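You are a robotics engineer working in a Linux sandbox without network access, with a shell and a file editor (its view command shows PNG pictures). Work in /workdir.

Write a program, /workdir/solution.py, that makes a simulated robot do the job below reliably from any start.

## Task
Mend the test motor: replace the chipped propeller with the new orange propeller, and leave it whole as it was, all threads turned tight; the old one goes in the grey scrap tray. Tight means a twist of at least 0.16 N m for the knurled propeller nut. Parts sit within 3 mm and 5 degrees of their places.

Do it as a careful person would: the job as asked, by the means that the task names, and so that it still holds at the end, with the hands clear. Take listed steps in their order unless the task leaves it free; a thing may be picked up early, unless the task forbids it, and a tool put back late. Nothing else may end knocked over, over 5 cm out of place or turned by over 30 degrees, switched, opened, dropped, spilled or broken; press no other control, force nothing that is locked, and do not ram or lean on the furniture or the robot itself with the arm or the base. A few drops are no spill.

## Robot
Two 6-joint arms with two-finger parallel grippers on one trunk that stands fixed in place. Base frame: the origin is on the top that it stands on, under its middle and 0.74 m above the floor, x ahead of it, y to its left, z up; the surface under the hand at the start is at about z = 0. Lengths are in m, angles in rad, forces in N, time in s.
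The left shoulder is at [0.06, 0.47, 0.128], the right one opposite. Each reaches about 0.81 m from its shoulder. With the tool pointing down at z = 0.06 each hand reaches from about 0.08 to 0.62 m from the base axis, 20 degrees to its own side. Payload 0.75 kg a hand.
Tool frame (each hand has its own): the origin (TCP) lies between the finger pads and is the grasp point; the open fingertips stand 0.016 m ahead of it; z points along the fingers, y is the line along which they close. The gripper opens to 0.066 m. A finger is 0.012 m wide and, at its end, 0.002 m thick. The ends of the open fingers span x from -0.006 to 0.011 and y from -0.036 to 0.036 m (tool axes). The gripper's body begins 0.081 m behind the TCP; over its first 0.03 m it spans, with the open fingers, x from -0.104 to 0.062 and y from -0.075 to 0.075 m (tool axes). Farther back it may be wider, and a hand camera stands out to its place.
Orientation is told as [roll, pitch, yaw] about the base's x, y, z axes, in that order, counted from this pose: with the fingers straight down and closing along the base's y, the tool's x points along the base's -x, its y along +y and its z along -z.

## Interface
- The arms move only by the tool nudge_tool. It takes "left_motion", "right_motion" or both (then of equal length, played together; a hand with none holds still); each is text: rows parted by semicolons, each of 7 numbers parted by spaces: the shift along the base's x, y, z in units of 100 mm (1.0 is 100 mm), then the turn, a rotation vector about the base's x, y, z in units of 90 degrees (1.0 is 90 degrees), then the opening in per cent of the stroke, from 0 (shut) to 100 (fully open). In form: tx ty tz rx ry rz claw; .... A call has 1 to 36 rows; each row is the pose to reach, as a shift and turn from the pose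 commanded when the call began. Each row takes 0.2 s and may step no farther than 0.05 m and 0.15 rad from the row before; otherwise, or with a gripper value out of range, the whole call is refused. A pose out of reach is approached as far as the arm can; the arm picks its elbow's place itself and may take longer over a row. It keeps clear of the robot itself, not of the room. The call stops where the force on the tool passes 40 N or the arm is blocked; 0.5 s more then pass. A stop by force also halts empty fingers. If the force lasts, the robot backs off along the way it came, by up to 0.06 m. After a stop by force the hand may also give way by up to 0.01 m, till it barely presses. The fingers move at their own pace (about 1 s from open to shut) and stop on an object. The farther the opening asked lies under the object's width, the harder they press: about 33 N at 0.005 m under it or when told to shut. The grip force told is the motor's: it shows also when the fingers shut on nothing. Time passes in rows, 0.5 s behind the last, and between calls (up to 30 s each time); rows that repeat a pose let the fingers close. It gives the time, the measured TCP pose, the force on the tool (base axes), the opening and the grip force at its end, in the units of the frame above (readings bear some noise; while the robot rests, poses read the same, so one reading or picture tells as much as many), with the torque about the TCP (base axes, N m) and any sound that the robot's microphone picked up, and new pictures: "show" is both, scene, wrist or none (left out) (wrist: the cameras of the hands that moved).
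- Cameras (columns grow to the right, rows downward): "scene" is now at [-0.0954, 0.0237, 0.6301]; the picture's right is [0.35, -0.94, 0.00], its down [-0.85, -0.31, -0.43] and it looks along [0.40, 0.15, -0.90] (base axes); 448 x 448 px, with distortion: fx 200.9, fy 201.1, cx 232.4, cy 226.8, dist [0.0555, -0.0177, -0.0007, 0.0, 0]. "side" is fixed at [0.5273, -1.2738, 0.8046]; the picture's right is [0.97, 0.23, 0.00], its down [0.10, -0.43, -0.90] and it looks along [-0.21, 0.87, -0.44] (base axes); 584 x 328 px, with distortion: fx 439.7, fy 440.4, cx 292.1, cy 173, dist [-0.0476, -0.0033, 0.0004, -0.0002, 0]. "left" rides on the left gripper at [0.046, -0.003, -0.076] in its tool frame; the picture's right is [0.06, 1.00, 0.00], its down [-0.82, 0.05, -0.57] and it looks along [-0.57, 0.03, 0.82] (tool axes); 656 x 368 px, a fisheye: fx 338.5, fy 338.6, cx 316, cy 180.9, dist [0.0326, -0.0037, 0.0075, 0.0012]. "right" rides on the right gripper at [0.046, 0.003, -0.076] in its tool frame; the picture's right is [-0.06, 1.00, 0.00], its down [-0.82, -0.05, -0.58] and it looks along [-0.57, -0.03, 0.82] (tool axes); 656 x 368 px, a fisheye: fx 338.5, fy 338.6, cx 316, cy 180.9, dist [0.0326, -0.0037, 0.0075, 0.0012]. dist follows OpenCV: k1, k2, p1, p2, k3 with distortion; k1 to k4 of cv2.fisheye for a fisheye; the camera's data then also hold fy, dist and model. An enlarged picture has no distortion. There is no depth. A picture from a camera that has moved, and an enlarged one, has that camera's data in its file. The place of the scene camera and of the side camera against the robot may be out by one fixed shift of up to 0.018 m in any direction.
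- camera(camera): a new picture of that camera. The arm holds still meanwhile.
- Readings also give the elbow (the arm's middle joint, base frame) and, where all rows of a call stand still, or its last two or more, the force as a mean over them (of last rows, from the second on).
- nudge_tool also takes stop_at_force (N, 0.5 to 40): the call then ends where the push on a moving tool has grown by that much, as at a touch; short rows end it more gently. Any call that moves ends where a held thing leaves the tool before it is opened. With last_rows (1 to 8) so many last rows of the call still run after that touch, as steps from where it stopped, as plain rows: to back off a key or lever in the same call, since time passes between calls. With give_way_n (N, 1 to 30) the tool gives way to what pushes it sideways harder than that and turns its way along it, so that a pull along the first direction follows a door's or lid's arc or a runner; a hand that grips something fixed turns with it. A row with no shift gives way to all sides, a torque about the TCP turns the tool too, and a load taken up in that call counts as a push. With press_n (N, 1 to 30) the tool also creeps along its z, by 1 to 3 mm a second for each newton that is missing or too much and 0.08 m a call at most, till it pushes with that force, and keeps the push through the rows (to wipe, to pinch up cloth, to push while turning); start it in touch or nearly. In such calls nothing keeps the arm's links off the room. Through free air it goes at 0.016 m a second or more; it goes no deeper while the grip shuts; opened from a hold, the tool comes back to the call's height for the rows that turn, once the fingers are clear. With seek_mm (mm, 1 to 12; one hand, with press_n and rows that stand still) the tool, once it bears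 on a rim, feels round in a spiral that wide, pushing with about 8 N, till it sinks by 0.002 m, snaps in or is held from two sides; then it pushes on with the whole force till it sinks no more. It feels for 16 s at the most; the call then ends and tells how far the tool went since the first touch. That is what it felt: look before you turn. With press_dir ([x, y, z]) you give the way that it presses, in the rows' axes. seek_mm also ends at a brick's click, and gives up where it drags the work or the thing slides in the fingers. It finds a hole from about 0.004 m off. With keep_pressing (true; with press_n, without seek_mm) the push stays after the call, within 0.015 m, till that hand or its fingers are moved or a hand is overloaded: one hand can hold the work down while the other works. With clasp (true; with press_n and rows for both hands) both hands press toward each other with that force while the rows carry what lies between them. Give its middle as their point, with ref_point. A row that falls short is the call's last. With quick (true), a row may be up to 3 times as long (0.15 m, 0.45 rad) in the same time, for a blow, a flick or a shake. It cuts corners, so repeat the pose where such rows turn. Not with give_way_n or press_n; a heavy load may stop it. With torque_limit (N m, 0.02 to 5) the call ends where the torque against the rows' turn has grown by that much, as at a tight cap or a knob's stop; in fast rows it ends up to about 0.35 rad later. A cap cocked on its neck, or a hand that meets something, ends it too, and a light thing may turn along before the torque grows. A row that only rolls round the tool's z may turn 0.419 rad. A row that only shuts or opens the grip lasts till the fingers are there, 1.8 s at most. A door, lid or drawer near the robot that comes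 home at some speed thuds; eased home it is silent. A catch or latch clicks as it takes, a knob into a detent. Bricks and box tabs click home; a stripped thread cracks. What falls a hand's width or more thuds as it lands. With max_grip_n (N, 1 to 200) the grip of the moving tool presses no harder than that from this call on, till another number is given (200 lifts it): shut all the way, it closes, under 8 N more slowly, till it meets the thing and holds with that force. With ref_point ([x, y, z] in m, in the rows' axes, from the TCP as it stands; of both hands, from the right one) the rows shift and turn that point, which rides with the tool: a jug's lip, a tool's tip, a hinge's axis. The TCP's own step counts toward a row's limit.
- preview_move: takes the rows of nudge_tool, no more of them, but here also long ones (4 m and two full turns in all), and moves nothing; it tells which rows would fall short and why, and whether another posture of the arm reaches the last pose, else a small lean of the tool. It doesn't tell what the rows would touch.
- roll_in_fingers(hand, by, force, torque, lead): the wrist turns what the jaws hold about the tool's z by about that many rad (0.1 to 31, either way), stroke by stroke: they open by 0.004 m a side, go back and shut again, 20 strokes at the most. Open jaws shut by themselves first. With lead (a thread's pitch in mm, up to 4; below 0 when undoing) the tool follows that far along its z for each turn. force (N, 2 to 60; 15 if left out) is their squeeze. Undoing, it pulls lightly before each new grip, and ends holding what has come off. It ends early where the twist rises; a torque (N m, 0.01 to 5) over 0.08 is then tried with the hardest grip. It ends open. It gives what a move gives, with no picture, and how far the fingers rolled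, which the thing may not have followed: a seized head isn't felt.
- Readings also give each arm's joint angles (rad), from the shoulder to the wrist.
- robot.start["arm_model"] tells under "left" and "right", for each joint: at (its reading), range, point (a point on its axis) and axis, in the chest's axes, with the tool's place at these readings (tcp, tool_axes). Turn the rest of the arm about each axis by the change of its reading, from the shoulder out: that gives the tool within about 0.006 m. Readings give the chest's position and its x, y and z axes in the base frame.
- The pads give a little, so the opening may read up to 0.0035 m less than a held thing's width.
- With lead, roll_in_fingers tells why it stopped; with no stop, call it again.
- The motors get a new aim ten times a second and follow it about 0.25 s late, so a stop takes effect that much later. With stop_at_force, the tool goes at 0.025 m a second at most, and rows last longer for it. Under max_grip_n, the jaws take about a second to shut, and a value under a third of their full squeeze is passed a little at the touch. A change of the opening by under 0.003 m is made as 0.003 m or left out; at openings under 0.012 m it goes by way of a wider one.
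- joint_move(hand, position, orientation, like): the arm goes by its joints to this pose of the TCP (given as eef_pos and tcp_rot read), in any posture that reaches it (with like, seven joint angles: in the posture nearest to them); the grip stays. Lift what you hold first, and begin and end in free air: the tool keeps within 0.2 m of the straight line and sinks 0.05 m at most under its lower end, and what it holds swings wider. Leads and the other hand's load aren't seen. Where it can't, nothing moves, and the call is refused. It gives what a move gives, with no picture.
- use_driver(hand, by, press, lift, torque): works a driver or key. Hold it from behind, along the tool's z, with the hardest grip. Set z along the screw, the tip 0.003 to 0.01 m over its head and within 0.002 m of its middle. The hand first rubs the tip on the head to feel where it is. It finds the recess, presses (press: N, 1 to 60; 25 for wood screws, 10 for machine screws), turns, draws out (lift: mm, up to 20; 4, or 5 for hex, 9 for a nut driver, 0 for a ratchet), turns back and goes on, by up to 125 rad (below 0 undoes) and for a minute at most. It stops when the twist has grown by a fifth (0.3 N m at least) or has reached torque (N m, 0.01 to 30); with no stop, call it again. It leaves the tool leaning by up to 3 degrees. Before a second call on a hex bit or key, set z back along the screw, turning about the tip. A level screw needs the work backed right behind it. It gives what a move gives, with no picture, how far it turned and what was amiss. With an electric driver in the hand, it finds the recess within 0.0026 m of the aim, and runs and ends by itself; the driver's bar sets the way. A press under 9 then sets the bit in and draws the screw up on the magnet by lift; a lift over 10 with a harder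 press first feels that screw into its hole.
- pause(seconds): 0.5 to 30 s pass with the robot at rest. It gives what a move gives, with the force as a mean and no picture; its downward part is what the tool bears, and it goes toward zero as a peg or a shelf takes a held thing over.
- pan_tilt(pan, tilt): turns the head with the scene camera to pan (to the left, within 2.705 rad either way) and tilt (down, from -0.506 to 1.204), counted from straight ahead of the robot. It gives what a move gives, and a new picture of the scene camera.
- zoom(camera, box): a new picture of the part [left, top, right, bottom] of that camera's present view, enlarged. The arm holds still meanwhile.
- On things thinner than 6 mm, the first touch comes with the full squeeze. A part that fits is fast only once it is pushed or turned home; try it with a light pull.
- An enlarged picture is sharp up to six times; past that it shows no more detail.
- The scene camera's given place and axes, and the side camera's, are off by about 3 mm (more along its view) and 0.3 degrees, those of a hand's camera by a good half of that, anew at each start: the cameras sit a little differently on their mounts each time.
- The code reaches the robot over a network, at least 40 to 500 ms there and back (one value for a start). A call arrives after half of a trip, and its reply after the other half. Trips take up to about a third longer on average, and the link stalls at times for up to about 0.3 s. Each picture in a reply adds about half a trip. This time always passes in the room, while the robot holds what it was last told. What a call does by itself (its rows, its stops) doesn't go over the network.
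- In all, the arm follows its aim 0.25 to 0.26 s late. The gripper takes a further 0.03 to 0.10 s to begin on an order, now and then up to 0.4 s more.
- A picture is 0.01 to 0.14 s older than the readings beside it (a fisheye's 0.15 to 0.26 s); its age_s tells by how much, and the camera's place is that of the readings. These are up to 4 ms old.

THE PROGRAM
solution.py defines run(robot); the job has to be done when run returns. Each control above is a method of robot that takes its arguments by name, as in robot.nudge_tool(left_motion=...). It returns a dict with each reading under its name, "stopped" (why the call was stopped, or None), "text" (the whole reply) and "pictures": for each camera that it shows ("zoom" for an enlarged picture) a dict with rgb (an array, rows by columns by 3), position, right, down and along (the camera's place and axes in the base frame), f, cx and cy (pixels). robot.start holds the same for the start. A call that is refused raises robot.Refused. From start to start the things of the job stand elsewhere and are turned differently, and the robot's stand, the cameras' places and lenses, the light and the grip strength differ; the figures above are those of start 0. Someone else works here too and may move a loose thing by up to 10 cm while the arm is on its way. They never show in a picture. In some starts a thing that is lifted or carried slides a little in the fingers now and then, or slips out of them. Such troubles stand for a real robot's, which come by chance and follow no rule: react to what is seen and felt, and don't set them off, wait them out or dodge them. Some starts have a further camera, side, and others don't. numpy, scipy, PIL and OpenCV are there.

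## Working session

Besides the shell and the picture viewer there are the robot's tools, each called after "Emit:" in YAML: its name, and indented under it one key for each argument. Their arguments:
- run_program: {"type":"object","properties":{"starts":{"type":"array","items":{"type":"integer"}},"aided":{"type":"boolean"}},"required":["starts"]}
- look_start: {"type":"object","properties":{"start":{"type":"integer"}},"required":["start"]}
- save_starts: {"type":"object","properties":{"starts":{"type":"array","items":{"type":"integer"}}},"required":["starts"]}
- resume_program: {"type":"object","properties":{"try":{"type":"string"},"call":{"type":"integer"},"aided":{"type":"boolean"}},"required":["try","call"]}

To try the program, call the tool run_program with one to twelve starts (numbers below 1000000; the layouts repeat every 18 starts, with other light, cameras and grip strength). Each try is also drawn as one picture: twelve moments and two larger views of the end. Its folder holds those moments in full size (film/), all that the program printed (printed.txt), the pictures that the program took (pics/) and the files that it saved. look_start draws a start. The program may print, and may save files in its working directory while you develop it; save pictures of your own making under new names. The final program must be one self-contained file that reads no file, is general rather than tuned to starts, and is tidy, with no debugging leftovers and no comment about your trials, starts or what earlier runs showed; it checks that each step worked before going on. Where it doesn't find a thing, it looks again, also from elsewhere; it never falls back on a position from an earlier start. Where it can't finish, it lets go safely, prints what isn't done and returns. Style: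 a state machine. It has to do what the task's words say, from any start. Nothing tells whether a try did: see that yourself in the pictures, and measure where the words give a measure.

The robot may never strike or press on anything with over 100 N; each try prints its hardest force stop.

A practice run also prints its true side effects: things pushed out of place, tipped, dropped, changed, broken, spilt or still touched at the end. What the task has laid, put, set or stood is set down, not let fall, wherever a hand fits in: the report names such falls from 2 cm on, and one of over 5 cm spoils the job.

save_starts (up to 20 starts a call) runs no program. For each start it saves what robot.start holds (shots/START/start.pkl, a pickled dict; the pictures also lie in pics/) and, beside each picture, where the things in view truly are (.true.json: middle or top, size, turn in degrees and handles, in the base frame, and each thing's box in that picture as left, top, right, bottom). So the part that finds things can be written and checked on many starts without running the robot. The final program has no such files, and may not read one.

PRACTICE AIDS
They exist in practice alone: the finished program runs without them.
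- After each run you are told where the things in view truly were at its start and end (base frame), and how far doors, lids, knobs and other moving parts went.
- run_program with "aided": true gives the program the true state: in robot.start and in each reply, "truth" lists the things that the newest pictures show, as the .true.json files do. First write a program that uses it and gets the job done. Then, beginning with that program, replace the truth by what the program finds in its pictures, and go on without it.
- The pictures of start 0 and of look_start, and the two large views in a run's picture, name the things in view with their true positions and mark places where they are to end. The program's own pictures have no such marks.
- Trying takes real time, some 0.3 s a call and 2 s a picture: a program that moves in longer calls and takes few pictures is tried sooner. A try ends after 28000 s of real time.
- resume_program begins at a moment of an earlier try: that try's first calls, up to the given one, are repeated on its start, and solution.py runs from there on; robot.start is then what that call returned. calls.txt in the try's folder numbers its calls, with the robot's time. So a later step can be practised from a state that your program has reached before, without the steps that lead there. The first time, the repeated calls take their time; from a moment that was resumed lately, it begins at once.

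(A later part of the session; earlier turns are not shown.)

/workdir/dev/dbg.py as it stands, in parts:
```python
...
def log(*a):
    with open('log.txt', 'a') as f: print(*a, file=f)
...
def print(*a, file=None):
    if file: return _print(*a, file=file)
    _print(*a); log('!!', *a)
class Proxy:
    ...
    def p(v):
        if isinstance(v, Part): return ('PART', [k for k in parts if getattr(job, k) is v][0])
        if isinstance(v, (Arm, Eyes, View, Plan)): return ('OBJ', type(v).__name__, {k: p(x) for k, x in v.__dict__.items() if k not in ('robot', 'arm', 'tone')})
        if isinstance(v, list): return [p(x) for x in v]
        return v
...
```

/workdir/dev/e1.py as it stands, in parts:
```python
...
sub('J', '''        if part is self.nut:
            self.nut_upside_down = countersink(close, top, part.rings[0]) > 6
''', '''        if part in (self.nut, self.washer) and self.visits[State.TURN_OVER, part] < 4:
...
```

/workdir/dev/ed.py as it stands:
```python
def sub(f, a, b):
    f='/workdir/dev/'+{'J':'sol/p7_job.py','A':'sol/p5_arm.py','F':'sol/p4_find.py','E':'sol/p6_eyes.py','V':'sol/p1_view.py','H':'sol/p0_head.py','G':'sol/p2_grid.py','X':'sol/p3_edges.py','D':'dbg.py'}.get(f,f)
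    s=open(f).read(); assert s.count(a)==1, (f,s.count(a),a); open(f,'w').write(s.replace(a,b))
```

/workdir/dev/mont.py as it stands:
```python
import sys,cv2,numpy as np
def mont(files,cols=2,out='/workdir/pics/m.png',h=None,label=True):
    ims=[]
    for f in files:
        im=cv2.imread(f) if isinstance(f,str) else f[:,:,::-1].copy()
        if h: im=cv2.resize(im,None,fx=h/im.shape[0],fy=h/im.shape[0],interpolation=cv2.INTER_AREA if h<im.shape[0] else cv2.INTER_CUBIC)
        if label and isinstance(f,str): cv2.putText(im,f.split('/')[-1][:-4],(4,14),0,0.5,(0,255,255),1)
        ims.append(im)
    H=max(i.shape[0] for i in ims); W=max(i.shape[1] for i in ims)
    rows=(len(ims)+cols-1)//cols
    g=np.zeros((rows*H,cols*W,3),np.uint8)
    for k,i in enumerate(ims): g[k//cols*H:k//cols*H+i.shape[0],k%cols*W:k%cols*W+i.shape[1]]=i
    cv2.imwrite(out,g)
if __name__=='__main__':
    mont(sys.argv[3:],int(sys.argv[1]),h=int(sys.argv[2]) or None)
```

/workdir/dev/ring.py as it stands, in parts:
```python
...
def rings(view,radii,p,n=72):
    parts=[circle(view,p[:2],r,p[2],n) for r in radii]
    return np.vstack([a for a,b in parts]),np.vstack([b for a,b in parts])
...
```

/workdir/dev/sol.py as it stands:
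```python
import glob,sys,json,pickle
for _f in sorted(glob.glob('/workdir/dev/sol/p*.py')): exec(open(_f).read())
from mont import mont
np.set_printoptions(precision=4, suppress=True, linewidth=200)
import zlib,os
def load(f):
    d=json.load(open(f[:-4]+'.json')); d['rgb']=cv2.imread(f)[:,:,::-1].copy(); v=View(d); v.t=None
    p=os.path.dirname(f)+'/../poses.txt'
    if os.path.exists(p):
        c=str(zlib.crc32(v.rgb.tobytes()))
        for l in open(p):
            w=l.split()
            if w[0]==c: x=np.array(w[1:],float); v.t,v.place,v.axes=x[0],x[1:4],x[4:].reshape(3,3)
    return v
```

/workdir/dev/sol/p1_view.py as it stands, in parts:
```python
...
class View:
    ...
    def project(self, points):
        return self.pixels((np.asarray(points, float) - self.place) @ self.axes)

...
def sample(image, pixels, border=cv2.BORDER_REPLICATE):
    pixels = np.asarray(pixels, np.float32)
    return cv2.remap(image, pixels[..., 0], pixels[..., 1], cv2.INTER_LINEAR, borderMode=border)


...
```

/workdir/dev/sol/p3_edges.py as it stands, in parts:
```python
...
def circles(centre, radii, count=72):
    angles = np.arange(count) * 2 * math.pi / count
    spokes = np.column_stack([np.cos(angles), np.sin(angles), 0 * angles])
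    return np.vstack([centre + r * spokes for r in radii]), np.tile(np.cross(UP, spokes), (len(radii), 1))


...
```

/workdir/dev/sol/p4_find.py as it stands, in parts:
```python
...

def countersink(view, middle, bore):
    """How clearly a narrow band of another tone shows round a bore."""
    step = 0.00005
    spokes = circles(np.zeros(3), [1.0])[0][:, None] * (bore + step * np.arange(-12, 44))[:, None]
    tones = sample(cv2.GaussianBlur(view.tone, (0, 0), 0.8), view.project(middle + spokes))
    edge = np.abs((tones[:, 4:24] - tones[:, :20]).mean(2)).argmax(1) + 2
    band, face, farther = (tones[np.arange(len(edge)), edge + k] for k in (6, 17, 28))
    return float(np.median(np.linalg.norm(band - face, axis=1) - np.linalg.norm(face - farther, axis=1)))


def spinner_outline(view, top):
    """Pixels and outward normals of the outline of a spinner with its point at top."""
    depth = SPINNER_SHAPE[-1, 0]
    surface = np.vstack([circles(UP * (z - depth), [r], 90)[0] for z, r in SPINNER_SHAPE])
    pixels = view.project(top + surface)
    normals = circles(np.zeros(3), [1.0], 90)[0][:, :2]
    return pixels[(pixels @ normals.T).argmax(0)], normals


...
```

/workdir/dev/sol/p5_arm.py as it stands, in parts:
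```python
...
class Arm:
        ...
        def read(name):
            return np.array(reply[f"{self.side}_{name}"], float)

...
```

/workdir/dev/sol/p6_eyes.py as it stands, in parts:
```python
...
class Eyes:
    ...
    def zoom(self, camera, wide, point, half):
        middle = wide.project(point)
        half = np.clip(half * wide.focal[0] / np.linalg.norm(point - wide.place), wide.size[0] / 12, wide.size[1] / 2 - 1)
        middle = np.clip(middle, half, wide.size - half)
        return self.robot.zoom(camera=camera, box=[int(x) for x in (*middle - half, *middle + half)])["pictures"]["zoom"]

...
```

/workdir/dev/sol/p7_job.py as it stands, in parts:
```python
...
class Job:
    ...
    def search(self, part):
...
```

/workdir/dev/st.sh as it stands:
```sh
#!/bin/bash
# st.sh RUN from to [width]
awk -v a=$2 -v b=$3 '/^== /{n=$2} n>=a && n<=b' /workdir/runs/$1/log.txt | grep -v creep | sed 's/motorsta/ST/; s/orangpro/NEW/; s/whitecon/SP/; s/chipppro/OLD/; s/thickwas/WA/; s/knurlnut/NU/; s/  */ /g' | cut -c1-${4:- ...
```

Emit:
run_program:
  starts: [143,144,145,146,147,148,149,150,151,152,153,154]
  aided: true

```text
start 143: the program ran to its end; ended at 1322 s after 1029 calls; force stops 0; side effects: none; picture: runs/054_start143/film.png
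truly, at the start (base frame, m): motor test stand middle [0.265, 0.255, 0.061], turned -146.0 degrees; orange propeller middle [0.412, 0.281, 0.006], turned 99.0 degrees; white spinner cone middle [0.265, 0.255, 0.115], turned -146.0 degrees; chipped propeller middle [0.273, 0.26, 0.083], turned -146.0 degrees; scrap top [0.342, 0.029, 0.004], turned -102.0 degrees; purple hard-case pack middle [0.472, -0.525, 0.028], turned -90.0 degrees; red plug middle [0.378, -0.393, 0.006], turned -90.0 degrees; white plug middle [0.374, -0.347, 0.006], turned -90.0 degrees; white lead middle [0.279, -0.295, 0.002]; white plug middle [0.374, -0.243, 0.006], turned -90.0 degrees; yellow plug middle [0.355, -0.19, 0.006], turned -90.0 degrees; yellow supply lead middle [0.316, -0.151, 0.003]; green receiver battery middle [0.358, -0.85, 0.015], turned -6.0 degrees
truly, at the end (base frame, m): motor test stand middle [0.256, 0.261, 0.061], turned -149.0 degrees; orange propeller middle [0.257, 0.261, 0.083], turned 31.0 degrees; white spinner cone middle [0.256, 0.261, 0.115], turned -137.0 degrees; chipped propeller middle [0.348, 0.022, 0.01], turned 167.0 degrees; scrap top [0.342, 0.029, 0.004], turned -102.0 degrees; purple hard-case pack middle [0.472, -0.525, 0.028], turned -90.0 degrees; red plug middle [0.378, -0.393, 0.006], turned -90.0 degrees; white plug middle [0.374, -0.347, 0.006], turned -90.0 degrees; white lead middle [0.279, -0.295, 0.002]; white plug middle [0.374, -0.243, 0.006], turned -90.0 degrees; yellow plug middle [0.355, -0.19, 0.006], turned -90.0 degrees; yellow supply lead middle [0.316, -0.151, 0.003]; green receiver battery middle [0.358, -0.85, 0.015], turned -6.0 degrees
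PUT_ON (washer): it does not go onto the shaft
PUT_ON (washer): it does not go onto the shaft
PUT_ON (washer): it does not go onto the shaft
PUT_ON (washer): it does not go onto the shaft
PUT_ON (washer): it does not go onto the shaft
SET_ASIDE (washer): something is in the way
SCREW_ON (nut): the motor does not show where it was
The motor is mended.

start 144: the program ran to its end; ended at 899 s after 796 calls; force stops 0; side effects: none; picture: runs/054_start144/film.png
truly, at the start (base frame, m): motor test stand middle [0.325, 0.084, 0.061], turned -130.0 degrees; orange propeller middle [0.293, 0.359, 0.006], turned -160.0 degrees; white spinner cone middle [0.325, 0.084, 0.115], turned -130.0 degrees; chipped propeller middle [0.331, 0.091, 0.083], turned -130.0 degrees; scrap top [0.219, -0.121, 0.004], turned -94.0 degrees; white plug middle [0.324, -0.447, 0.006], turned -90.0 degrees; red plug middle [0.328, -0.493, 0.006], turned -90.0 degrees; purple hard-case pack middle [0.422, -0.625, 0.028], turned -90.0 degrees; white plug middle [0.324, -0.343, 0.006], turned -90.0 degrees; white lead middle [0.229, -0.395, 0.002]; yellow plug middle [0.305, -0.29, 0.006], turned -90.0 degrees; leaflet middle [0.573, 0.117, 0.133], turned -95.0 degrees; yellow supply lead middle [0.266, -0.251, 0.003]; grey scrap tray middle [0.219, -0.121, 0.011], turned -94.0 degrees
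truly, at the end (base frame, m): motor test stand middle [0.324, 0.084, 0.061], turned -130.0 degrees; orange propeller middle [0.325, 0.085, 0.083], turned 51.0 degrees; white spinner cone middle [0.324, 0.084, 0.115], turned -129.0 degrees; chipped propeller middle [0.219, -0.124, 0.01], turned 178.0 degrees; scrap top [0.219, -0.121, 0.004], turned -94.0 degrees; white plug middle [0.324, -0.447, 0.006], turned -90.0 degrees; red plug middle [0.328, -0.493, 0.006], turned -90.0 degrees; purple hard-case pack middle [0.422, -0.625, 0.028], turned -90.0 degrees; white plug middle [0.324, -0.343, 0.006], turned -90.0 degrees; white lead middle [0.229, -0.395, 0.002]; yellow plug middle [0.305, -0.29, 0.006], turned -90.0 degrees; yellow supply lead middle [0.266, -0.251, 0.003]; grey scrap tray middle [0.219, -0.121, 0.011], turned -94.0 degrees
The motor is mended.

start 145: the program ran to its end; ended at 727 s after 569 calls; force stops 1, the hardest at 40 N; side effects: none; picture: runs/054_start145/film.png
truly, at the start (base frame, m): motor test stand middle [0.273, 0.125, 0.061], turned -114.0 degrees; orange propeller middle [0.361, 0.307, 0.006], turned -30.0 degrees; white spinner cone middle [0.273, 0.125, 0.115], turned -114.0 degrees; chipped propeller middle [0.277, 0.134, 0.083], turned -114.0 degrees; scrap top [0.241, -0.099, 0.004], turned -62.0 degrees; red plug middle [0.378, -0.493, 0.006], turned -90.0 degrees; white plug middle [0.374, -0.447, 0.006], turned -90.0 degrees; white plug middle [0.374, -0.343, 0.006], turned -90.0 degrees; purple hard-case pack middle [0.472, -0.625, 0.028], turned -90.0 degrees; white lead middle [0.279, -0.395, 0.002]; yellow plug middle [0.355, -0.29, 0.006], turned -90.0 degrees; yellow supply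 lead middle [0.316, -0.251, 0.003]
truly, at the end (base frame, m): motor test stand middle [0.273, 0.125, 0.061], turned -114.0 degrees; orange propeller middle [0.273, 0.126, 0.083], turned 67.0 degrees; white spinner cone middle [0.273, 0.125, 0.115], turned -113.0 degrees; chipped propeller middle [0.254, -0.097, 0.01], turned -151.0 degrees; scrap top [0.241, -0.099, 0.004], turned -62.0 degrees; red plug middle [0.378, -0.493, 0.006], turned -90.0 degrees; white plug middle [0.374, -0.447, 0.006], turned -90.0 degrees; white plug middle [0.374, -0.343, 0.006], turned -90.0 degrees; white lead middle [0.279, -0.395, 0.002]; purple hard-case pack middle [0.472, -0.625, 0.028], turned -90.0 degrees; yellow plug middle [0.355, -0.29, 0.006], turned -90.0 degrees; yellow supply lead middle [0.316, -0.251, 0.003]
TURN_OVER (washer): a move was stopped (stopped in row 3 (left hand): the force on the tool passed its limit at 40 N (the readings are from after the stop); the commanded pose is now the measured one)
The motor is mended.

start 146: the program ran to its end; ended at 923 s after 724 calls; force stops 0; side effects: none; picture: runs/054_start146/film.png
truly, at the start (base frame, m): motor test stand middle [0.376, 0.106, 0.061], turned -44.0 degrees; orange propeller middle [0.288, 0.234, 0.006], turned 177.0 degrees; white spinner cone middle [0.376, 0.106, 0.115], turned -44.0 degrees; chipped propeller middle [0.369, 0.113, 0.083], turned -44.0 degrees; scrap top [0.215, -0.078, 0.004], turned -105.0 degrees; purple hard-case pack middle [0.422, -0.575, 0.028], turned -90.0 degrees; red plug middle [0.328, -0.443, 0.006], turned -90.0 degrees; white plug middle [0.324, -0.397, 0.006], turned -90.0 degrees; white plug middle [0.324, -0.293,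 0.006], turned -90.0 degrees; white lead middle [0.229, -0.345, 0.002]; yellow plug middle [0.305, -0.24, 0.006], turned -90.0 degrees; leaflet middle [0.593, 0.125, 0.133], turned -91.0 degrees; yellow supply lead middle [0.266, -0.201, 0.003]
truly, at the end (base frame, m): motor test stand middle [0.374, 0.106, 0.061], turned -44.0 degrees; orange propeller middle [0.375, 0.106, 0.083], turned 135.0 degrees; white spinner cone middle [0.374, 0.106, 0.115], turned -45.0 degrees; chipped propeller middle [0.225, -0.083, 0.01], turned 166.0 degrees; scrap top [0.215, -0.078, 0.004], turned -105.0 degrees; purple hard-case pack middle [0.422, -0.575, 0.028], turned -90.0 degrees; red plug middle [0.328, -0.443, 0.006], turned -90.0 degrees; white plug middle [0.324, -0.397, 0.006], turned -90.0 degrees; white plug middle [0.324, -0.293, 0.006], turned -90.0 degrees; white lead middle [0.229, -0.345, 0.002]; yellow plug middle [0.305, -0.24, 0.006], turned -90.0 degrees; yellow supply lead middle [0.266, -0.201, 0.003]
The motor is mended.

start 147: the program ran to its end; ended at 318 s after 163 calls; force stops 0; side effects: none; picture: runs/054_start147/film.png
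truly, at the start (base frame, m): motor test stand middle [0.255, 0.153, 0.061], turned -86.0 degrees; orange propeller middle [0.361, 0.317, 0.006], turned 153.0 degrees; white spinner cone middle [0.255, 0.153, 0.115], turned -86.0 degrees; chipped propeller middle [0.254, 0.163, 0.083], turned -86.0 degrees; scrap top [0.226, -0.038, 0.004], turned -87.0 degrees; white plug middle [0.324, -0.447, 0.006], turned -90.0 degrees; red plug middle [0.328, -0.493, 0.006], turned -90.0 degrees; purple hard-case pack middle [0.422, -0.625, 0.028], turned -90.0 degrees; white plug middle [0.324, -0.343, 0.006], turned -90.0 degrees; white lead middle [0.229, -0.395, 0.002]; yellow plug middle [0.305, -0.29, 0.006], turned -90.0 degrees; yellow supply lead middle [0.266, -0.251, 0.003]
truly, at the end (base frame, m): motor test stand middle [0.255, 0.153, 0.061], turned -86.0 degrees; orange propeller middle [0.361, 0.317, 0.006], turned 153.0 degrees; thick washer middle [0.255, 0.153, 0.093], turned -86.0 degrees; knurled propeller nut middle [0.407, 0.204, 0.007], turned -175.0 degrees; white spinner cone middle [0.409, 0.114, 0.024], turned 61.0 degrees; chipped propeller middle [0.254, 0.163, 0.083], turned -86.0 degrees; scrap top [0.226, -0.038, 0.004], turned -87.0 degrees; white plug middle [0.324, -0.447, 0.006], turned -90.0 degrees; red plug middle [0.328, -0.493, 0.006], turned -90.0 degrees; purple hard-case pack middle [0.422, -0.625, 0.028], turned -90.0 degrees; white plug middle [0.324, -0.343, 0.006], turned -90.0 degrees; white lead middle [0.229, -0.395, 0.002]; yellow plug middle [0.305, -0.29, 0.006], turned -90.0 degrees; yellow supply lead middle [0.266, -0.251, 0.003]
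TURN_OVER (nut): there is no room to turn it over
TURN_OVER (nut): there is no room to turn it over
TURN_OVER (nut): there is no room to turn it over
TURN_OVER (nut): there is no room to turn it over
TURN_OVER (nut): there is no room to turn it over
TURN_OVER (nut): there is no room to turn it over
TURN_OVER (nut): there is no room to turn it over
TURN_OVER (nut): there is no room to turn it over
TURN_OVER (nut): there is no room to turn it over
TURN_OVER (nut): there is no room to turn it over
Not done: the new propeller is not on the motor; the nut is not on the motor; the spinner is not on the motor; the chipped propeller is not in the tray; the nut is not tight; the spinner has not snapped home.

start 148: the program ran to its end; ended at 955 s after 801 calls; force stops 0; side effects: none; picture: runs/054_start148/film.png
truly, at the start (base frame, m): motor test stand middle [0.431, 0.086, 0.061], turned -88.0 degrees; orange propeller middle [0.457, 0.284, 0.006], turned -99.0 degrees; white spinner cone middle [0.431, 0.086, 0.115], turned -88.0 degrees; chipped propeller middle [0.431, 0.096, 0.083], turned -88.0 degrees; scrap top [0.287, -0.06, 0.004], turned -97.0 degrees; grey scrap tray middle [0.287, -0.06, 0.011], turned -97.0 degrees; yellow supply lead middle [0.316, -0.251, 0.003]; yellow plug middle [0.355, -0.29, 0.006], turned -90.0 degrees; leaflet middle [0.636, -0.004, 0.133], turned -87.0 degrees; white plug middle [0.374, -0.343, 0.006], turned -90.0 degrees; white lead middle [0.279, -0.395, 0.002]; white plug middle [0.374, -0.447, 0.006], turned -90.0 degrees
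truly, at the end (base frame, m): motor test stand middle [0.429, 0.087, 0.061], turned -89.0 degrees; orange propeller middle [0.429, 0.087, 0.083], turned 91.0 degrees; white spinner cone middle [0.429, 0.087, 0.115], turned -83.0 degrees; chipped propeller middle [0.298, -0.064, 0.01], turned 174.0 degrees; scrap top [0.287, -0.06, 0.004], turned -97.0 degrees; white lead middle [0.279, -0.395, 0.002]; white plug middle [0.374, -0.447, 0.006], turned -90.0 degrees; red plug middle [0.378, -0.493, 0.006], turned -90.0 degrees; white plug middle [0.374, -0.343, 0.006], turned -90.0 degrees; yellow plug middle [0.355, -0.29, 0.006], turned -90.0 degrees; yellow supply lead middle [0.316, -0.251, 0.003]; purple hard-case pack middle [0.472, -0.625, 0.028], turned -90.0 degrees
PUT_ON (washer): it does not go onto the shaft
The motor is mended.

start 149: the program ran to its end; ended at 1317 s after 1172 calls; force stops 0; side effects: none; picture: runs/054_start149/film.png
truly, at the start (base frame, m): motor test stand middle [0.388, 0.048, 0.061], turned -82.0 degrees; orange propeller middle [0.255, 0.214, 0.006], turned 178.0 degrees; white spinner cone middle [0.388, 0.048, 0.115], turned -82.0 degrees; chipped propeller middle [0.386, 0.058, 0.083], turned -82.0 degrees; scrap top [0.194, -0.119, 0.004], turned -84.0 degrees; grey scrap tray middle [0.194, -0.119, 0.011], turned -84.0 degrees; leaflet middle [0.597, 0.072, 0.133], turned -92.0 degrees; yellow supply lead middle [0.266, -0.25, 0.003]; yellow plug middle [0.305, -0.29, 0.006], turned -90.0 degrees; white plug middle [0.325, -0.343, 0.006], turned -90.0 degrees; white lead middle [0.229, -0.395, 0.002]
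truly, at the end (base frame, m): motor test stand middle [0.387, 0.048, 0.061], turned -82.0 degrees; orange propeller middle [0.387, 0.049, 0.083], turned -83.0 degrees; thick washer middle [0.407, 0.263, 0.004], turned -13.0 degrees; knurled propeller nut middle [0.233, 0.002, 0.007], turned -63.0 degrees; white spinner cone middle [0.239, 0.109, 0.024], turned -119.0 degrees; chipped propeller middle [0.205, -0.121, 0.01], turned -173.0 degrees; scrap top [0.195, -0.12, 0.004], turned -84.0 degrees; white plug middle [0.325, -0.447, 0.006], turned -90.0 degrees; white lead middle [0.229, -0.395, 0.002]; red plug middle [0.328, -0.493, 0.006], turned -90.0 degrees; white plug middle [0.325, -0.343, 0.006], turned -90.0 degrees; yellow plug middle [0.305, -0.29, 0.006], turned -90.0 degrees; yellow supply lead middle [0.266, -0.25, 0.003]; purple hard-case pack middle [0.422, -0.625, 0.028], turned -90.0 degrees; grey scrap tray middle [0.195, -0.12, 0.011], turned -84.0 degrees
PICK_UP (new propeller): it is not where it was
PUT_ON (washer): it does not go onto the shaft
PUT_ON (washer): it does not go onto the shaft
PUT_ON (washer): it does not go onto the shaft
PUT_ON (washer): it does not go onto the shaft
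PUT_ON (washer): it does not go onto the shaft
PUT_ON (washer): it does not go onto the shaft
PUT_ON (washer): it does not go onto the shaft
PUT_ON (washer): it does not go onto the shaft
PUT_ON (washer): it does not go onto the shaft
SET_ASIDE (washer): something is in the way
PUT_ON (washer): it does not go onto the shaft
Not done: the washer is not on the motor; the nut is not on the motor; the spinner is not on the motor; the nut is not tight; the spinner has not snapped home.

start 150: the program ran to its end; ended at 1097 s after 716 calls; force stops 0; side effects: none; picture: runs/054_start150/film.png
truly, at the start (base frame, m): motor test stand middle [0.289, 0.057, 0.061], turned -107.0 degrees; orange propeller middle [0.254, 0.212, 0.006], turned 178.0 degrees; white spinner cone middle [0.289, 0.057, 0.115], turned -107.0 degrees; chipped propeller middle [0.292, 0.067, 0.083], turned -107.0 degrees; scrap top [0.272, -0.092, 0.004], turned -94.0 degrees; grey scrap tray middle [0.272, -0.092, 0.011], turned -94.0 degrees; yellow supply lead middle [0.316, -0.25, 0.003]; yellow plug middle [0.355, -0.29, 0.006], turned -90.0 degrees; leaflet middle [0.629, 0.175, 0.133], turned -85.0 degrees; white plug middle [0.375, -0.343, 0.006], turned -90.0 degrees; white lead middle [0.279, -0.395, 0.002]; white plug middle [0.375, -0.447, 0.006], turned -90.0 degrees
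truly, at the end (base frame, m): motor test stand middle [0.288, 0.059, 0.061], turned -108.0 degrees; orange propeller middle [0.288, 0.06, 0.083], turned -108.0 degrees; white spinner cone middle [0.288, 0.059, 0.115], turned -93.0 degrees; chipped propeller middle [0.27, -0.094, 0.01], turned 177.0 degrees; scrap top [0.272, -0.089, 0.004], turned -94.0 degrees; white lead middle [0.279, -0.395, 0.002]; white plug middle [0.375, -0.447, 0.006], turned -90.0 degrees; red plug middle [0.378, -0.493, 0.006], turned -90.0 degrees; white plug middle [0.375, -0.343, 0.006], turned -90.0 degrees; yellow plug middle [0.355, -0.29, 0.006], turned -90.0 degrees; yellow supply lead middle [0.316, -0.25, 0.003]; purple hard-case pack middle [0.472, -0.625, 0.028], turned -90.0 degrees; grey scrap tray middle [0.272, -0.089, 0.011], turned -94.0 degrees
PUT_ON (washer): it does not go onto the shaft
The motor is mended.

start 151: the program ran to its end; ended at 1140 s after 864 calls; force stops 0; side effects: none; picture: runs/054_start151/film.png
truly, at the start (base frame, m): motor test stand middle [0.315, 0.146, 0.061], turned -25.0 degrees; orange propeller middle [0.296, 0.281, 0.006], turned -6.0 degrees; white spinner cone middle [0.315, 0.146, 0.115], turned -25.0 degrees; chipped propeller middle [0.306, 0.151, 0.083], turned -25.0 degrees; scrap top [0.201, -0.063, 0.004], turned -83.0 degrees; purple hard-case pack middle [0.422, -0.575, 0.028], turned -90.0 degrees; red plug middle [0.328, -0.443, 0.006], turned -90.0 degrees; white plug middle [0.324, -0.397, 0.006], turned -90.0 degrees; white plug middle [0.324, -0.293, 0.006], turned -90.0 degrees; white lead middle [0.229, -0.345, 0.002]; yellow plug middle [0.305, -0.24, 0.006], turned -90.0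 degrees; yellow supply lead middle [0.266, -0.201, 0.003]; leaflet middle [0.561, 0.04, 0.133], turned -88.0 degrees
truly, at the end (base frame, m): motor test stand middle [0.314, 0.147, 0.061], turned -25.0 degrees; orange propeller middle [0.314, 0.146, 0.083], turned 154.0 degrees; white spinner cone middle [0.314, 0.147, 0.115], turned -28.0 degrees; chipped propeller middle [0.211, -0.063, 0.01], turned -174.0 degrees; scrap top [0.201, -0.063, 0.004], turned -83.0 degrees; purple hard-case pack middle [0.422, -0.575, 0.028], turned -90.0 degrees; red plug middle [0.328, -0.443, 0.006], turned -90.0 degrees; white plug middle [0.324, -0.397, 0.006], turned -90.0 degrees; white plug middle [0.324, -0.293, 0.006], turned -90.0 degrees; white lead middle [0.229, -0.345, 0.002]; yellow plug middle [0.305, -0.24, 0.006], turned -90.0 degrees; yellow supply lead middle [0.266, -0.201, 0.003]
SCREW_ON (nut): it has not caught the thread
The motor is mended.

start 152: the program ran to its end; ended at 725 s after 584 calls; force stops 0; side effects: none; picture: runs/054_start152/film.png
truly, at the start (base frame, m): motor test stand middle [0.369, 0.073, 0.061], turned -64.0 degrees; orange propeller middle [0.24, 0.244, 0.006], turned -21.0 degrees; white spinner cone middle [0.369, 0.073, 0.115], turned -64.0 degrees; chipped propeller middle [0.365, 0.082, 0.083], turned -64.0 degrees; scrap top [0.245, -0.111, 0.004], turned -83.0 degrees; grey scrap tray middle [0.245, -0.111, 0.011], turned -83.0 degrees; yellow supply lead middle [0.316, -0.251, 0.003]; leaflet middle [0.632, 0.106, 0.133], turned -88.0 degrees; yellow plug middle [0.355, -0.29, 0.006], turned -90.0 degrees; white plug middle [0.374, -0.343, 0.006], turned -90.0 degrees; white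 lead middle [0.279, -0.395, 0.002]
truly, at the end (base frame, m): motor test stand middle [0.369, 0.073, 0.061], turned -64.0 degrees; orange propeller middle [0.369, 0.074, 0.083], turned 116.0 degrees; white spinner cone middle [0.369, 0.073, 0.115], turned -61.0 degrees; chipped propeller middle [0.255, -0.112, 0.01], turned -172.0 degrees; scrap top [0.245, -0.111, 0.004], turned -83.0 degrees; white lead middle [0.279, -0.395, 0.002]; white plug middle [0.374, -0.447, 0.006], turned -90.0 degrees; red plug middle [0.378, -0.493, 0.006], turned -90.0 degrees; white plug middle [0.374, -0.343, 0.006], turned -90.0 degrees; yellow plug middle [0.355, -0.29, 0.006], turned -90.0 degrees; yellow supply lead middle [0.316, -0.251, 0.003]; purple hard-case pack middle [0.472, -0.625, 0.028], turned -90.0 degrees; grey scrap tray middle [0.245, -0.111, 0.011], turned -83.0 degrees
TURN_OVER (washer): it is not where it was
The motor is mended.

start 153: the program ran to its end; ended at 1064 s after 750 calls; force stops 0; side effects: none; picture: runs/054_start153/film.png
truly, at the start (base frame, m): motor test stand middle [0.444, 0.047, 0.061], turned -98.0 degrees; orange propeller middle [0.198, 0.113, 0.006], turned 167.0 degrees; white spinner cone middle [0.444, 0.047, 0.115], turned -98.0 degrees; chipped propeller middle [0.446, 0.056, 0.083], turned -98.0 degrees; scrap top [0.294, -0.122, 0.004], turned -88.0 degrees; grey scrap tray middle [0.294, -0.122, 0.011], turned -88.0 degrees; yellow supply lead middle [0.316, -0.25, 0.003]; yellow plug middle [0.355, -0.29, 0.006], turned -90.0 degrees; leaflet middle [0.653, 0.069, 0.133], turned -90.0 degrees; white plug middle [0.375, -0.343, 0.006], turned -90.0 degrees; white lead middle [0.279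, -0.395, 0.002]
truly, at the end (base frame, m): motor test stand middle [0.445, 0.047, 0.061], turned -98.0 degrees; orange propeller middle [0.445, 0.047, 0.083], turned -98.0 degrees; white spinner cone middle [0.445, 0.047, 0.115], turned -97.0 degrees; chipped propeller middle [0.304, -0.129, 0.01], turned -171.0 degrees; scrap top [0.291, -0.12, 0.004], turned -87.0 degrees; white lead middle [0.279, -0.395, 0.002]; white plug middle [0.375, -0.447, 0.006], turned -90.0 degrees; red plug middle [0.378, -0.493, 0.006], turned -90.0 degrees; white plug middle [0.375, -0.343, 0.006], turned -90.0 degrees; yellow plug middle [0.355, -0.29, 0.006], turned -90.0 degrees; yellow supply lead middle [0.316, -0.25, 0.003]; purple hard-case pack middle [0.472, -0.625, 0.028], turned -90.0 degrees; grey scrap tray middle [0.291, -0.12, 0.011], turned -87.0 degrees
PUT_ON (washer): it does not go onto the shaft
The motor is mended.

start 154: the program ran to its end; ended at 1094 s after 672 calls; force stops 0; side effects: none; picture: runs/054_start154/film.png
truly, at the start (base frame, m): motor test stand middle [0.344, 0.117, 0.061], turned -66.0 degrees; orange propeller middle [0.254, 0.319, 0.006], turned -39.0 degrees; white spinner cone middle [0.344, 0.117, 0.115], turned -66.0 degrees; chipped propeller middle [0.34, 0.126, 0.083], turned -66.0 degrees; scrap top [0.23, -0.069, 0.004], turned -72.0 degrees; grey scrap tray middle [0.23, -0.069, 0.011], turned -72.0 degrees; yellow supply lead middle [0.266, -0.25, 0.003]; leaflet middle [0.566, 0.057, 0.133], turned -88.0 degrees; yellow plug middle [0.305, -0.29, 0.006], turned -90.0 degrees; white plug middle [0.325, -0.343, 0.006], turned -90.0 degrees; white lead middle [0.229, -0.395, 0.002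]
truly, at the end (base frame, m): motor test stand middle [0.344, 0.117, 0.061], turned -66.0 degrees; orange propeller middle [0.344, 0.118, 0.083], turned 114.0 degrees; white spinner cone middle [0.344, 0.117, 0.115], turned -63.0 degrees; chipped propeller middle [0.241, -0.067, 0.01], turned -161.0 degrees; scrap top [0.23, -0.069, 0.004], turned -72.0 degrees; white plug middle [0.325, -0.447, 0.006], turned -90.0 degrees; white lead middle [0.229, -0.395, 0.002]; white plug middle [0.325, -0.343, 0.006], turned -90.0 degrees; red plug middle [0.328, -0.493, 0.006], turned -90.0 degrees; yellow plug middle [0.305, -0.29, 0.006], turned -90.0 degrees; yellow supply lead middle [0.266, -0.25, 0.003]; purple hard-case pack middle [0.422, -0.625, 0.028], turned -90.0 degrees; grey scrap tray middle [0.23, -0.069, 0.011], turned -72.0 degrees
PUT_ON (new propeller): it does not show on the shaft
The motor is mended.
```

```bash
cd /workdir/dev; for r in 143 144 145 146 147 148 149 150 151 152 153 154; do echo "## $r $(grep -h WHICH ../runs/054_start$r/log.txt) short:$(grep -c SHORT ../runs/054_start$r/log.txt) | $(awk '/^== /{s=$4" "$5; if (s ~ /TURN_OVER/) printf "TO "; match($0,/(thickwas)[^]]*\] [-0-9]+ [0-9]+/); w=substr($0,RSTART,RLENGTH); n=split(w,a," "); wt=a[n]; match($0,/(knurlnut)[^]]*\] [-0-9]+ [0-9]+/); w=substr($0,RSTART,RLENGTH); n=split(w,a," "); nt=a[n]} /sink/{printf "%s(%s):%s ", substr(s,index(s," ")+1,1), (s ~ /washer/ ? wt : nt), $2} END{print "end", wt, nt}' ../runs/054_start$r/log.txt)"; done
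```

```text
## 143     WHICH washer short:0 | TO w(0):-0.0 w(180):-3.1 w(165):-24.5 w(180):-16.8 w(160):-23.0 w(161):-5.0 w(180):-3.9 n(0):1.5 end 180 0
## 144     WHICH nut short:0 | TO n(0):-0.0 w(0):0.6 n(180):14.8 TO n(179):0.1 n(0):0.8 end 0 0
## 145     WHICH washer short:0 | TO w(0):0.0 n(0):-0.3 end 0 0
## 146     WHICH washer short:0 | TO w(0):0.0 w(180):-13.4 n(0):0.8 end 180 0
## 147     WHICH nut short:0 | TO TO TO TO TO TO TO TO TO TO TO end 0 1
## 148     WHICH washer short:0 | TO w(0):-0.0 w(146):-13.5 w(180):-5.0 n(0):-0.3 end 180 0
## 149     WHICH washer short:0 | TO w(0):0.0 w(180):-7.9 w(180):-10.1 w(179):-13.2 w(180):-3.0 w(180):-10.1 w(180):-5.4 w(180):-12.8 w(178):-3.5 w(180):-1.3 w(180):-13.4 end 152 0
## 150     WHICH washer short:0 | TO w(0):-0.0 w(180):-10.2 w(180):1.9 n(0):-0.3 end 180 0
## 151     WHICH nut short:0 | TO n(0):0.0 w(0):0.3 n(180):2.9 TO n(180):0.1 n(0):0.7 end 0 0
## 152     WHICH washer short:0 | TO w(0):0.1 n(0):0.0 end 0 0
## 153     WHICH washer short:0 | TO w(0):0.0 w(180):-20.9 w(180):-6.4 n(0):0.3 end 180 0
## 154     WHICH washer short:0 | TO w(1):0.1 w(180):-0.2 n(0):0.5 end 180 0
```

```bash
cd /workdir/dev; cat > t_wa.py <<'E'
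exec(open('/workdir/dev/sol.py').read())
import re
out=[]
for d in sorted(glob.glob('/workdir/runs/0[45]*_start*')):
    if not os.path.exists(d+'/log.txt') or not os.path.exists(d+'/poses.txt'): continue
    L=open(d+'/log.txt').read().split('\n'); on=None; t=None
    crc=None
    for i,l in enumerate(L):
        if l.startswith('== '):
            on='washer' if ' PICK_UP washer' in l else 'nut' if ' PICK_UP nut' in l else None
            m=re.search(r'%s \[[^]]*\] (\S+) (\S+)\]'%('thickwas' if on=='washer' else 'knurlnut'),l); tilt=m and int(m.group(2)); k=0
        if on and l.strip().startswith('look'): t=float(l.split()[1])
        if on and l.strip().startswith('find '+on) and i+1<len(L) and ('settle' in L[i+1] or 'sink' in L[i+1]):
            top=np.array(re.search(r'\[([^]]*)\]',l).group(1).split(),float)/1000
            calls=[x.split() for x in open(d+'/calls.txt')]
            n=[int(c[0]) for c in calls if c[3]=='zoom' and 0<=float(c[1])-t<1.5]
            fs=[f for q in (n[:1]) for f in glob.glob(f'{d}/pics/{q:03d}_zoom.png')]
            if not fs:
                P=[x.split() for x in open(d+'/poses.txt')]; P=[p[0] for p in P if 0<=float(p[1])-t<1.5]
                if crc is None: crc={str(zlib.crc32(cv2.imread(f)[:,:,::-1].copy().tobytes())):f for f in glob.glob(d+'/pics/*zoom.png')}
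                fs=[crc[p] for p in P if p in crc][:1]
            if fs: out.append((on,tilt,top,fs[0]))
pickle.dump(out,open('rings.pkl','wb'))
print(Counter((o[0],o[1] is not None and o[1]>90) for o in out))
fl=[o[3] for o in out if o[0]=='washer' and o[1]>90][::2][:12]+[o[3] for o in out if o[0]=='washer' and o[1]<90][-24::4]
os.system('python3 mont.py 6 300 '+' '.join(fl))
E
time python3 t_wa.py
```

```text
Counter({('nut', False): 61, ('washer', False): 52, ('washer', True): 27, ('nut', True): 15})
real	0m53.114s
user	0m45.067s
sys	0m3.749s
```

View /workdir/pics/m.png

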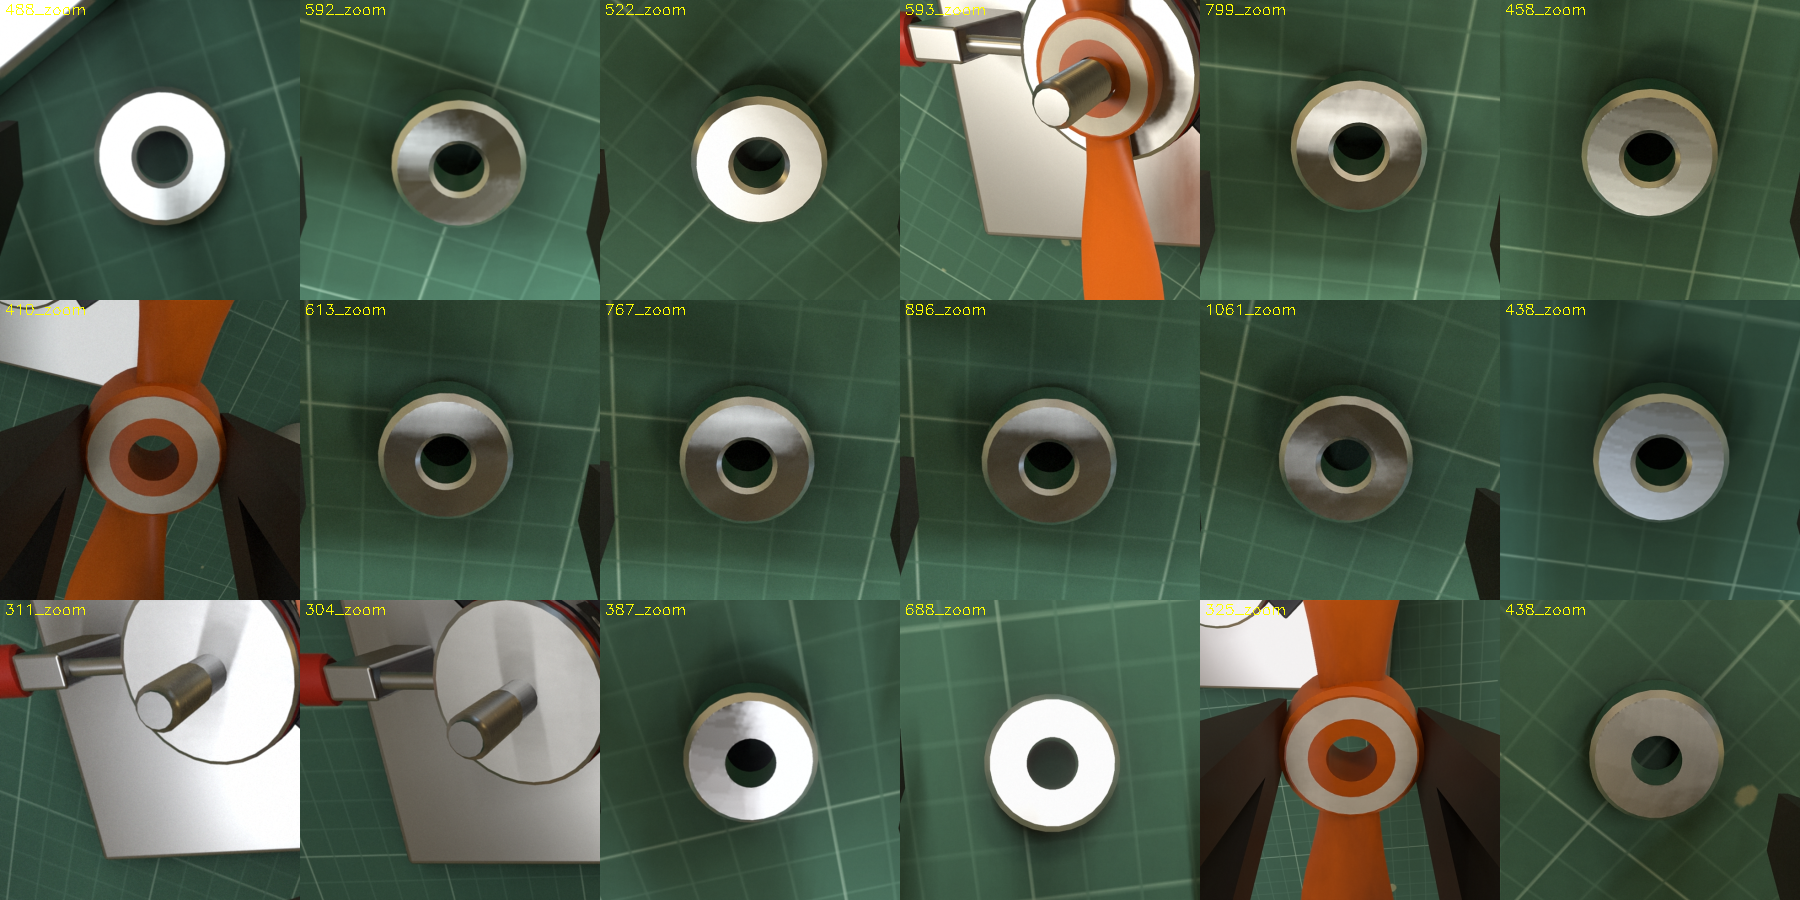

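```bash
cd /workdir/dev; sed -i 's/^            fs=\[f for q in (n\[:1\]).*$/            fs=[]/' t_wa.py; time python3 t_wa.py; cat > t_cs.py <<'E'
exec(open('/workdir/dev/sol.py').read())
D=pickle.load(open('rings.pkl','rb'))
def cs(view, middle, bore, sep=9, w=3, q=50):
    step = 0.00005
    spokes = circles(np.zeros(3), [1.0])[0][:, None] * (bore + step * np.arange(-14, 86))[:, None]
    tones = sample(cv2.GaussianBlur(view.tone, (0, 0), 0.8), view.project(middle + spokes))
    steps = np.linalg.norm(tones[:, 2*w:] - tones[:, :-2*w], axis=2)
    near, face = steps[:, :44], steps[:, 54:]
    second = np.where(np.abs(np.arange(44) - near.argmax(1)[:, None]) > sep, near, 0).max(1)
    return float(np.percentile(second - face.max(1), q))
V=[(o,load(o[3])) for o in D if o[1] is not None]
for kw in (dict(),dict(sep=7,w=2),dict(sep=8,w=2),dict(sep=7,w=2,q=35),dict(sep=9,w=2)):
  print(kw)
  for name in ('washer','nut'):
    for fl in (False,True):
        r=sorted(round(cs(v,o[2],0.0043,**kw),1) for o,v in V if o[0]==name and (o[1]>90)==fl)
        print('  ',name,fl,len(r),r[:8] if fl else r[-6:])
for fl in (False,True):
    r=sorted(round(countersink(v,o[2],0.0043),1) for o,v in V if o[0]=='nut' and (o[1]>90)==fl); print('old',fl,r[:8] if fl else r[-6:])
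E
python3 t_cs.py
```

```text
Counter({('nut', False): 61, ('washer', False): 52, ('washer', True): 27, ('nut', True): 15})
{}
   washer False 52 [3.9, 4.6, 4.7, 4.9, 5.4, 8.5]
   washer True 27 [13.9, 15.6, 16.0, 32.5, 32.5, 33.5, 35.2, 36.6]
   nut False 60 [2.7, 3.0, 3.4, 3.6, 4.4, 5.5]
   nut True 15 [3.9, 12.8, 16.5, 17.2, 19.7, 20.0, 21.3, 25.7]
{'sep': 7, 'w': 2}
   washer False 52 [4.9, 5.1, 5.3, 5.8, 5.8, 9.9]
   washer True 27 [11.8, 12.3, 14.0, 27.1, 28.0, 29.5, 29.8, 30.6]
   nut False 60 [3.7, 3.9, 4.0, 4.3, 4.5, 5.4]
   nut True 15 [9.4, 18.0, 21.3, 22.3, 22.9, 24.0, 24.0, 25.7]
{'sep': 8, 'w': 2}
   washer False 52 [4.1, 4.5, 5.0, 5.2, 5.2, 7.1]
   washer True 27 [11.8, 12.3, 14.0, 27.1, 28.0, 29.5, 29.8, 29.8]
   nut False 60 [3.4, 3.5, 3.7, 3.9, 4.0, 4.7]
   nut True 15 [5.1, 13.2, 16.3, 16.4, 18.5, 19.3, 19.6, 20.1]
{'sep': 7, 'w': 2, 'q': 35}
   washer False 52 [3.0, 3.0, 3.2, 3.8, 4.5, 5.6]
   washer True 27 [7.4, 8.5, 9.9, 14.4, 15.4, 23.1, 24.7, 24.9]
   nut False 60 [2.5, 2.6, 2.8, 2.8, 3.9, 4.2]
   nut True 15 [6.3, 12.9, 14.7, 14.9, 17.4, 19.3, 19.5, 20.8]
{'sep': 9, 'w': 2}
   washer False 52 [3.9, 4.0, 4.4, 4.6, 4.7, 5.7]
   washer True 27 [11.8, 12.2, 14.0, 27.1, 28.0, 29.4, 29.5, 29.8]
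   nut False 60 [3.1, 3.1, 3.3, 3.3, 3.5, 4.1]
   nut True 15 [3.4, 9.7, 11.3, 11.6, 14.9, 15.2, 15.9, 16.1]
old False [0.9, 1.0, 1.0, 1.1, 1.2, 1.4]
old True [-0.0, 1.3, 3.0, 12.1, 13.1, 14.6, 14.9, 18.6]
real	0m49.041s
user	0m46.143s
sys	0m2.730s
```

```bash
cd /workdir/dev; python3 - <<'E'
from ed import sub
s=open('sol/p4_find.py').read()
a=s.index('def countersink('); b=s.index('def spinner_outline(')
s=s[:a]+'''def countersink(view, middle, bore):
    """How clearly a second edge shows round a bore."""
    radii = bore + np.arange(-14, 86) * 0.00005
    spokes = circles(np.zeros(3), [1.0])[0][:, None] * radii[:, None]
    tones = sample(cv2.GaussianBlur(view.tone, (0, 0), 0.8), view.project(middle + spokes))
    edges = np.linalg.norm(tones[:, 4:] - tones[:, :-4], axis=2)
    near, face = edges[:, :44], edges[:, 54:]
    second = np.where(np.abs(np.arange(44) - near.argmax(1)[:, None]) > 8, near, 0)
    return float(np.median(second.max(1) - face.max(1)))


'''+s[b:]
open('sol/p4_find.py','w').write(s)
sub('J','part.rings[0]) > 6','part.rings[0]) > 9')
E
./st.sh 054_start145 1 99 170 | grep -B16 '^!! TURN_OVER' | cut -c1-170; ./st.sh 054_start154 1 99 170 | grep -B22 -A8 '^!! PUT_ON' | cut -c1-250;  ./st.sh 054_start152 1 99 300 | grep -B5 -A1 '^!! TURN' | cut -c1-300
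```

```text
 slide 242.9 True [ 0. -0. -0.3] z 111.4 F [ 0.3 -1. 4.8]
 settle 243.8 [ 0.1 -0.1 -0.7]
 grip 245.6 0.0 22.0 tcp [291.5 124.2 109.3] F [ 1.2 -2.5 1. ]
 slide 252.1 True [-0.4 0.3 -2.7] z 151.0 F [-0.5 1.5 -4.8]
== 8 t=252.1 TURN_OVER washer [ST [273. 125. 61.] -113 0] [NEW [361. 307. 6.] -30 0] [SP [434. 136. 24.] 60 0] [OLD [277. 134. 83.] -114 0] [NU [482. 320. 7.] 121 0] [WA 
 tipspot [406. 341. 0.] 270
 approach [406. 341. 0.] [252.1 0.2]
 look 267.7 True [16.1 -7.1 0.5] [ 0.6 -1.5 2.7] tcp [403.8 338.9 95. ]
 look 270.7 True [16.1 -6.7 0.3] [ 0.5 -1.4 2.6] tcp [403.7 338.3 43.5]
 find washer [406. 341.4 32.1] d [ 1.2 -0.3 0.8] 0.97
 tilt [-0. -0. -0.] -0.0
 hold True [ 3.7 1.3 11.4] 0.2
 slide 273.2 True [0.8 0.5 0.9] z 24.5 F [-0.3 0.7 3. ]
 slide 274.8 True [-0.8 -0.9 0.2] z 19.7 F [-7.2 3.2 0.4]
 grip 276.0 39.0 39.1 tcp [405.1 339.2 20.1] F [-3.9 1.8 0.8]
 STOP 289.1 nudge_tool stopped in row 3 (left hand): the force on the tool passed its limit at 40 N (the readings are from after the stop); the commanded pose is now the 
!! TURN_OVER (washer): a move was stopped (stopped in row 3 (left hand): the force on the tool passed its limit at 40 N (the readings are from after the stop); the comman
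 settle 600.0 [ 0.3 -1. -1.4]
 look 601.5 True [15. -8.2 -2. ] [-0.3 -0.7 0.7] tcp [310.8 109.9 185. ]
 find new propeller [312.2 107.6 177.1] d [0.5 0.4 0.9] 0.98
 blades 113.8 0.52
 tilt [-0. 0. -0.1] 0.3
 hold True [ 2.6 -0.6 7.8] -2.9
 tip [360.6 112.3] d [0.2 0.3] 0.93
 settle 607.1 [ 2.6 -0.7 -0. ]
 look 608.5 True [14.8 -7.6 -1.7] [-0.3 -0.8 0.7] tcp [356.1 115.5 150.5]
 find new propeller [357.7 113.6 142.2] d [ 0.1 0.2 -0.5] 0.98
 blades 113.4 0.52
 tilt [-0. 0.1 -0.2] 0.4
 hold True [ 2.4 -0.8 8.3] -2.6
 settle 619.8 [ 1.6 -0.9 1.9]
 slide 624.5 True [ 0.7 -0. -0.5] z 137.8 F [-6.3 8.3 -3.3]
 slide 635.1 True [-0.1 0.5 -0.5] z 97.8 F [-3.9 1.8 3.9]
 grip 636.7 41.0 41.2 tcp [359.7 114.6 97.2] F [-0.8 -0.7 0.6]
 grip 638.3 47.0 47.2 tcp [359.9 114.7 97.2] F [-0.7 -0.4 -0.7]
 settle 640.6 [-0. -1.2 -2. ]
 look 642.1 True [14.7 -8. -1.4] [-0.2 -0.8 0.6] tcp [359.6 115.6 168.7]
 find new propeller [360.9 112.5 90.4] d [0.3 0.2 1.4] 0.79
 recog new propeller 0.52 tint 0.77 0.80
!! PUT_ON (new propeller): it does not show on the shaft
== 13 t=645.2 SEARCH new propeller [ST [344. 117. 61.] -66 0] [NEW [344. 118. 83.] 114 0] [SP [226. 229. 24.] 167 0] [OLD [241. -67. 10.] -161 0] [WA [362. 329. 4.] 105 1
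 settle 646.8 [ 1.1 -0.7 1.4]
 look 648.3 True [15. -7.9 -1.7] [-0.3 -0.8 0.7] tcp [358.9 115.9 162.7]
 find new propeller [360.9 112.6 90.1] d [0.3 0.2 1.1] 0.78
 recog new propeller 0.78 tint 0.75 0.79
 plate [360.7 112.4] 113.9 0.45
 blades 113.8 0.5
== 14 t=648.3 PICK_UP washer [ST [344. 117. 61.] -66 0] [NEW [344. 118. 83.] 114 0] [SP [226. 229. 24.] 167 0] [OLD [241. -67. 10.] -161 0] [WA [362. 329. 4.] 105 180] [N
 slide 273.4 True [ 0.6 -0.5 0.2] z 20.5 F [ 3. -0.8 3.5]
 grip 274.6 39.0 38.8 tcp [405.4 309.8 20.2] F [ 2.2 -0.9 0.9]
 look 287.8 True [17.5 -4.4 3.1] [-1.5 -0.5 0.4] tcp [404.6 433.7 151.5]
 look 292.0 True [19.8 -5.8 3.5] [-1. -0.1 0.7] tcp [408.1 326.3 34.1]
 find washer [405.3 307.1 8. ] d [-0.1 -7.3 -0. ] 0.15
!! TURN_OVER (washer): it is not where it was
== 9 t=297.5 SEARCH washer [ST [369. 73. 61.] -64 0] [NEW [240. 244. 6.] -21 0] [SP [474. 195. 24.] -71 0] [OLD [365. 82. 83.] -64 0] [WA [449. 315. 4.] 87 0] [NU [414. 247. 7.] 11 0]
```

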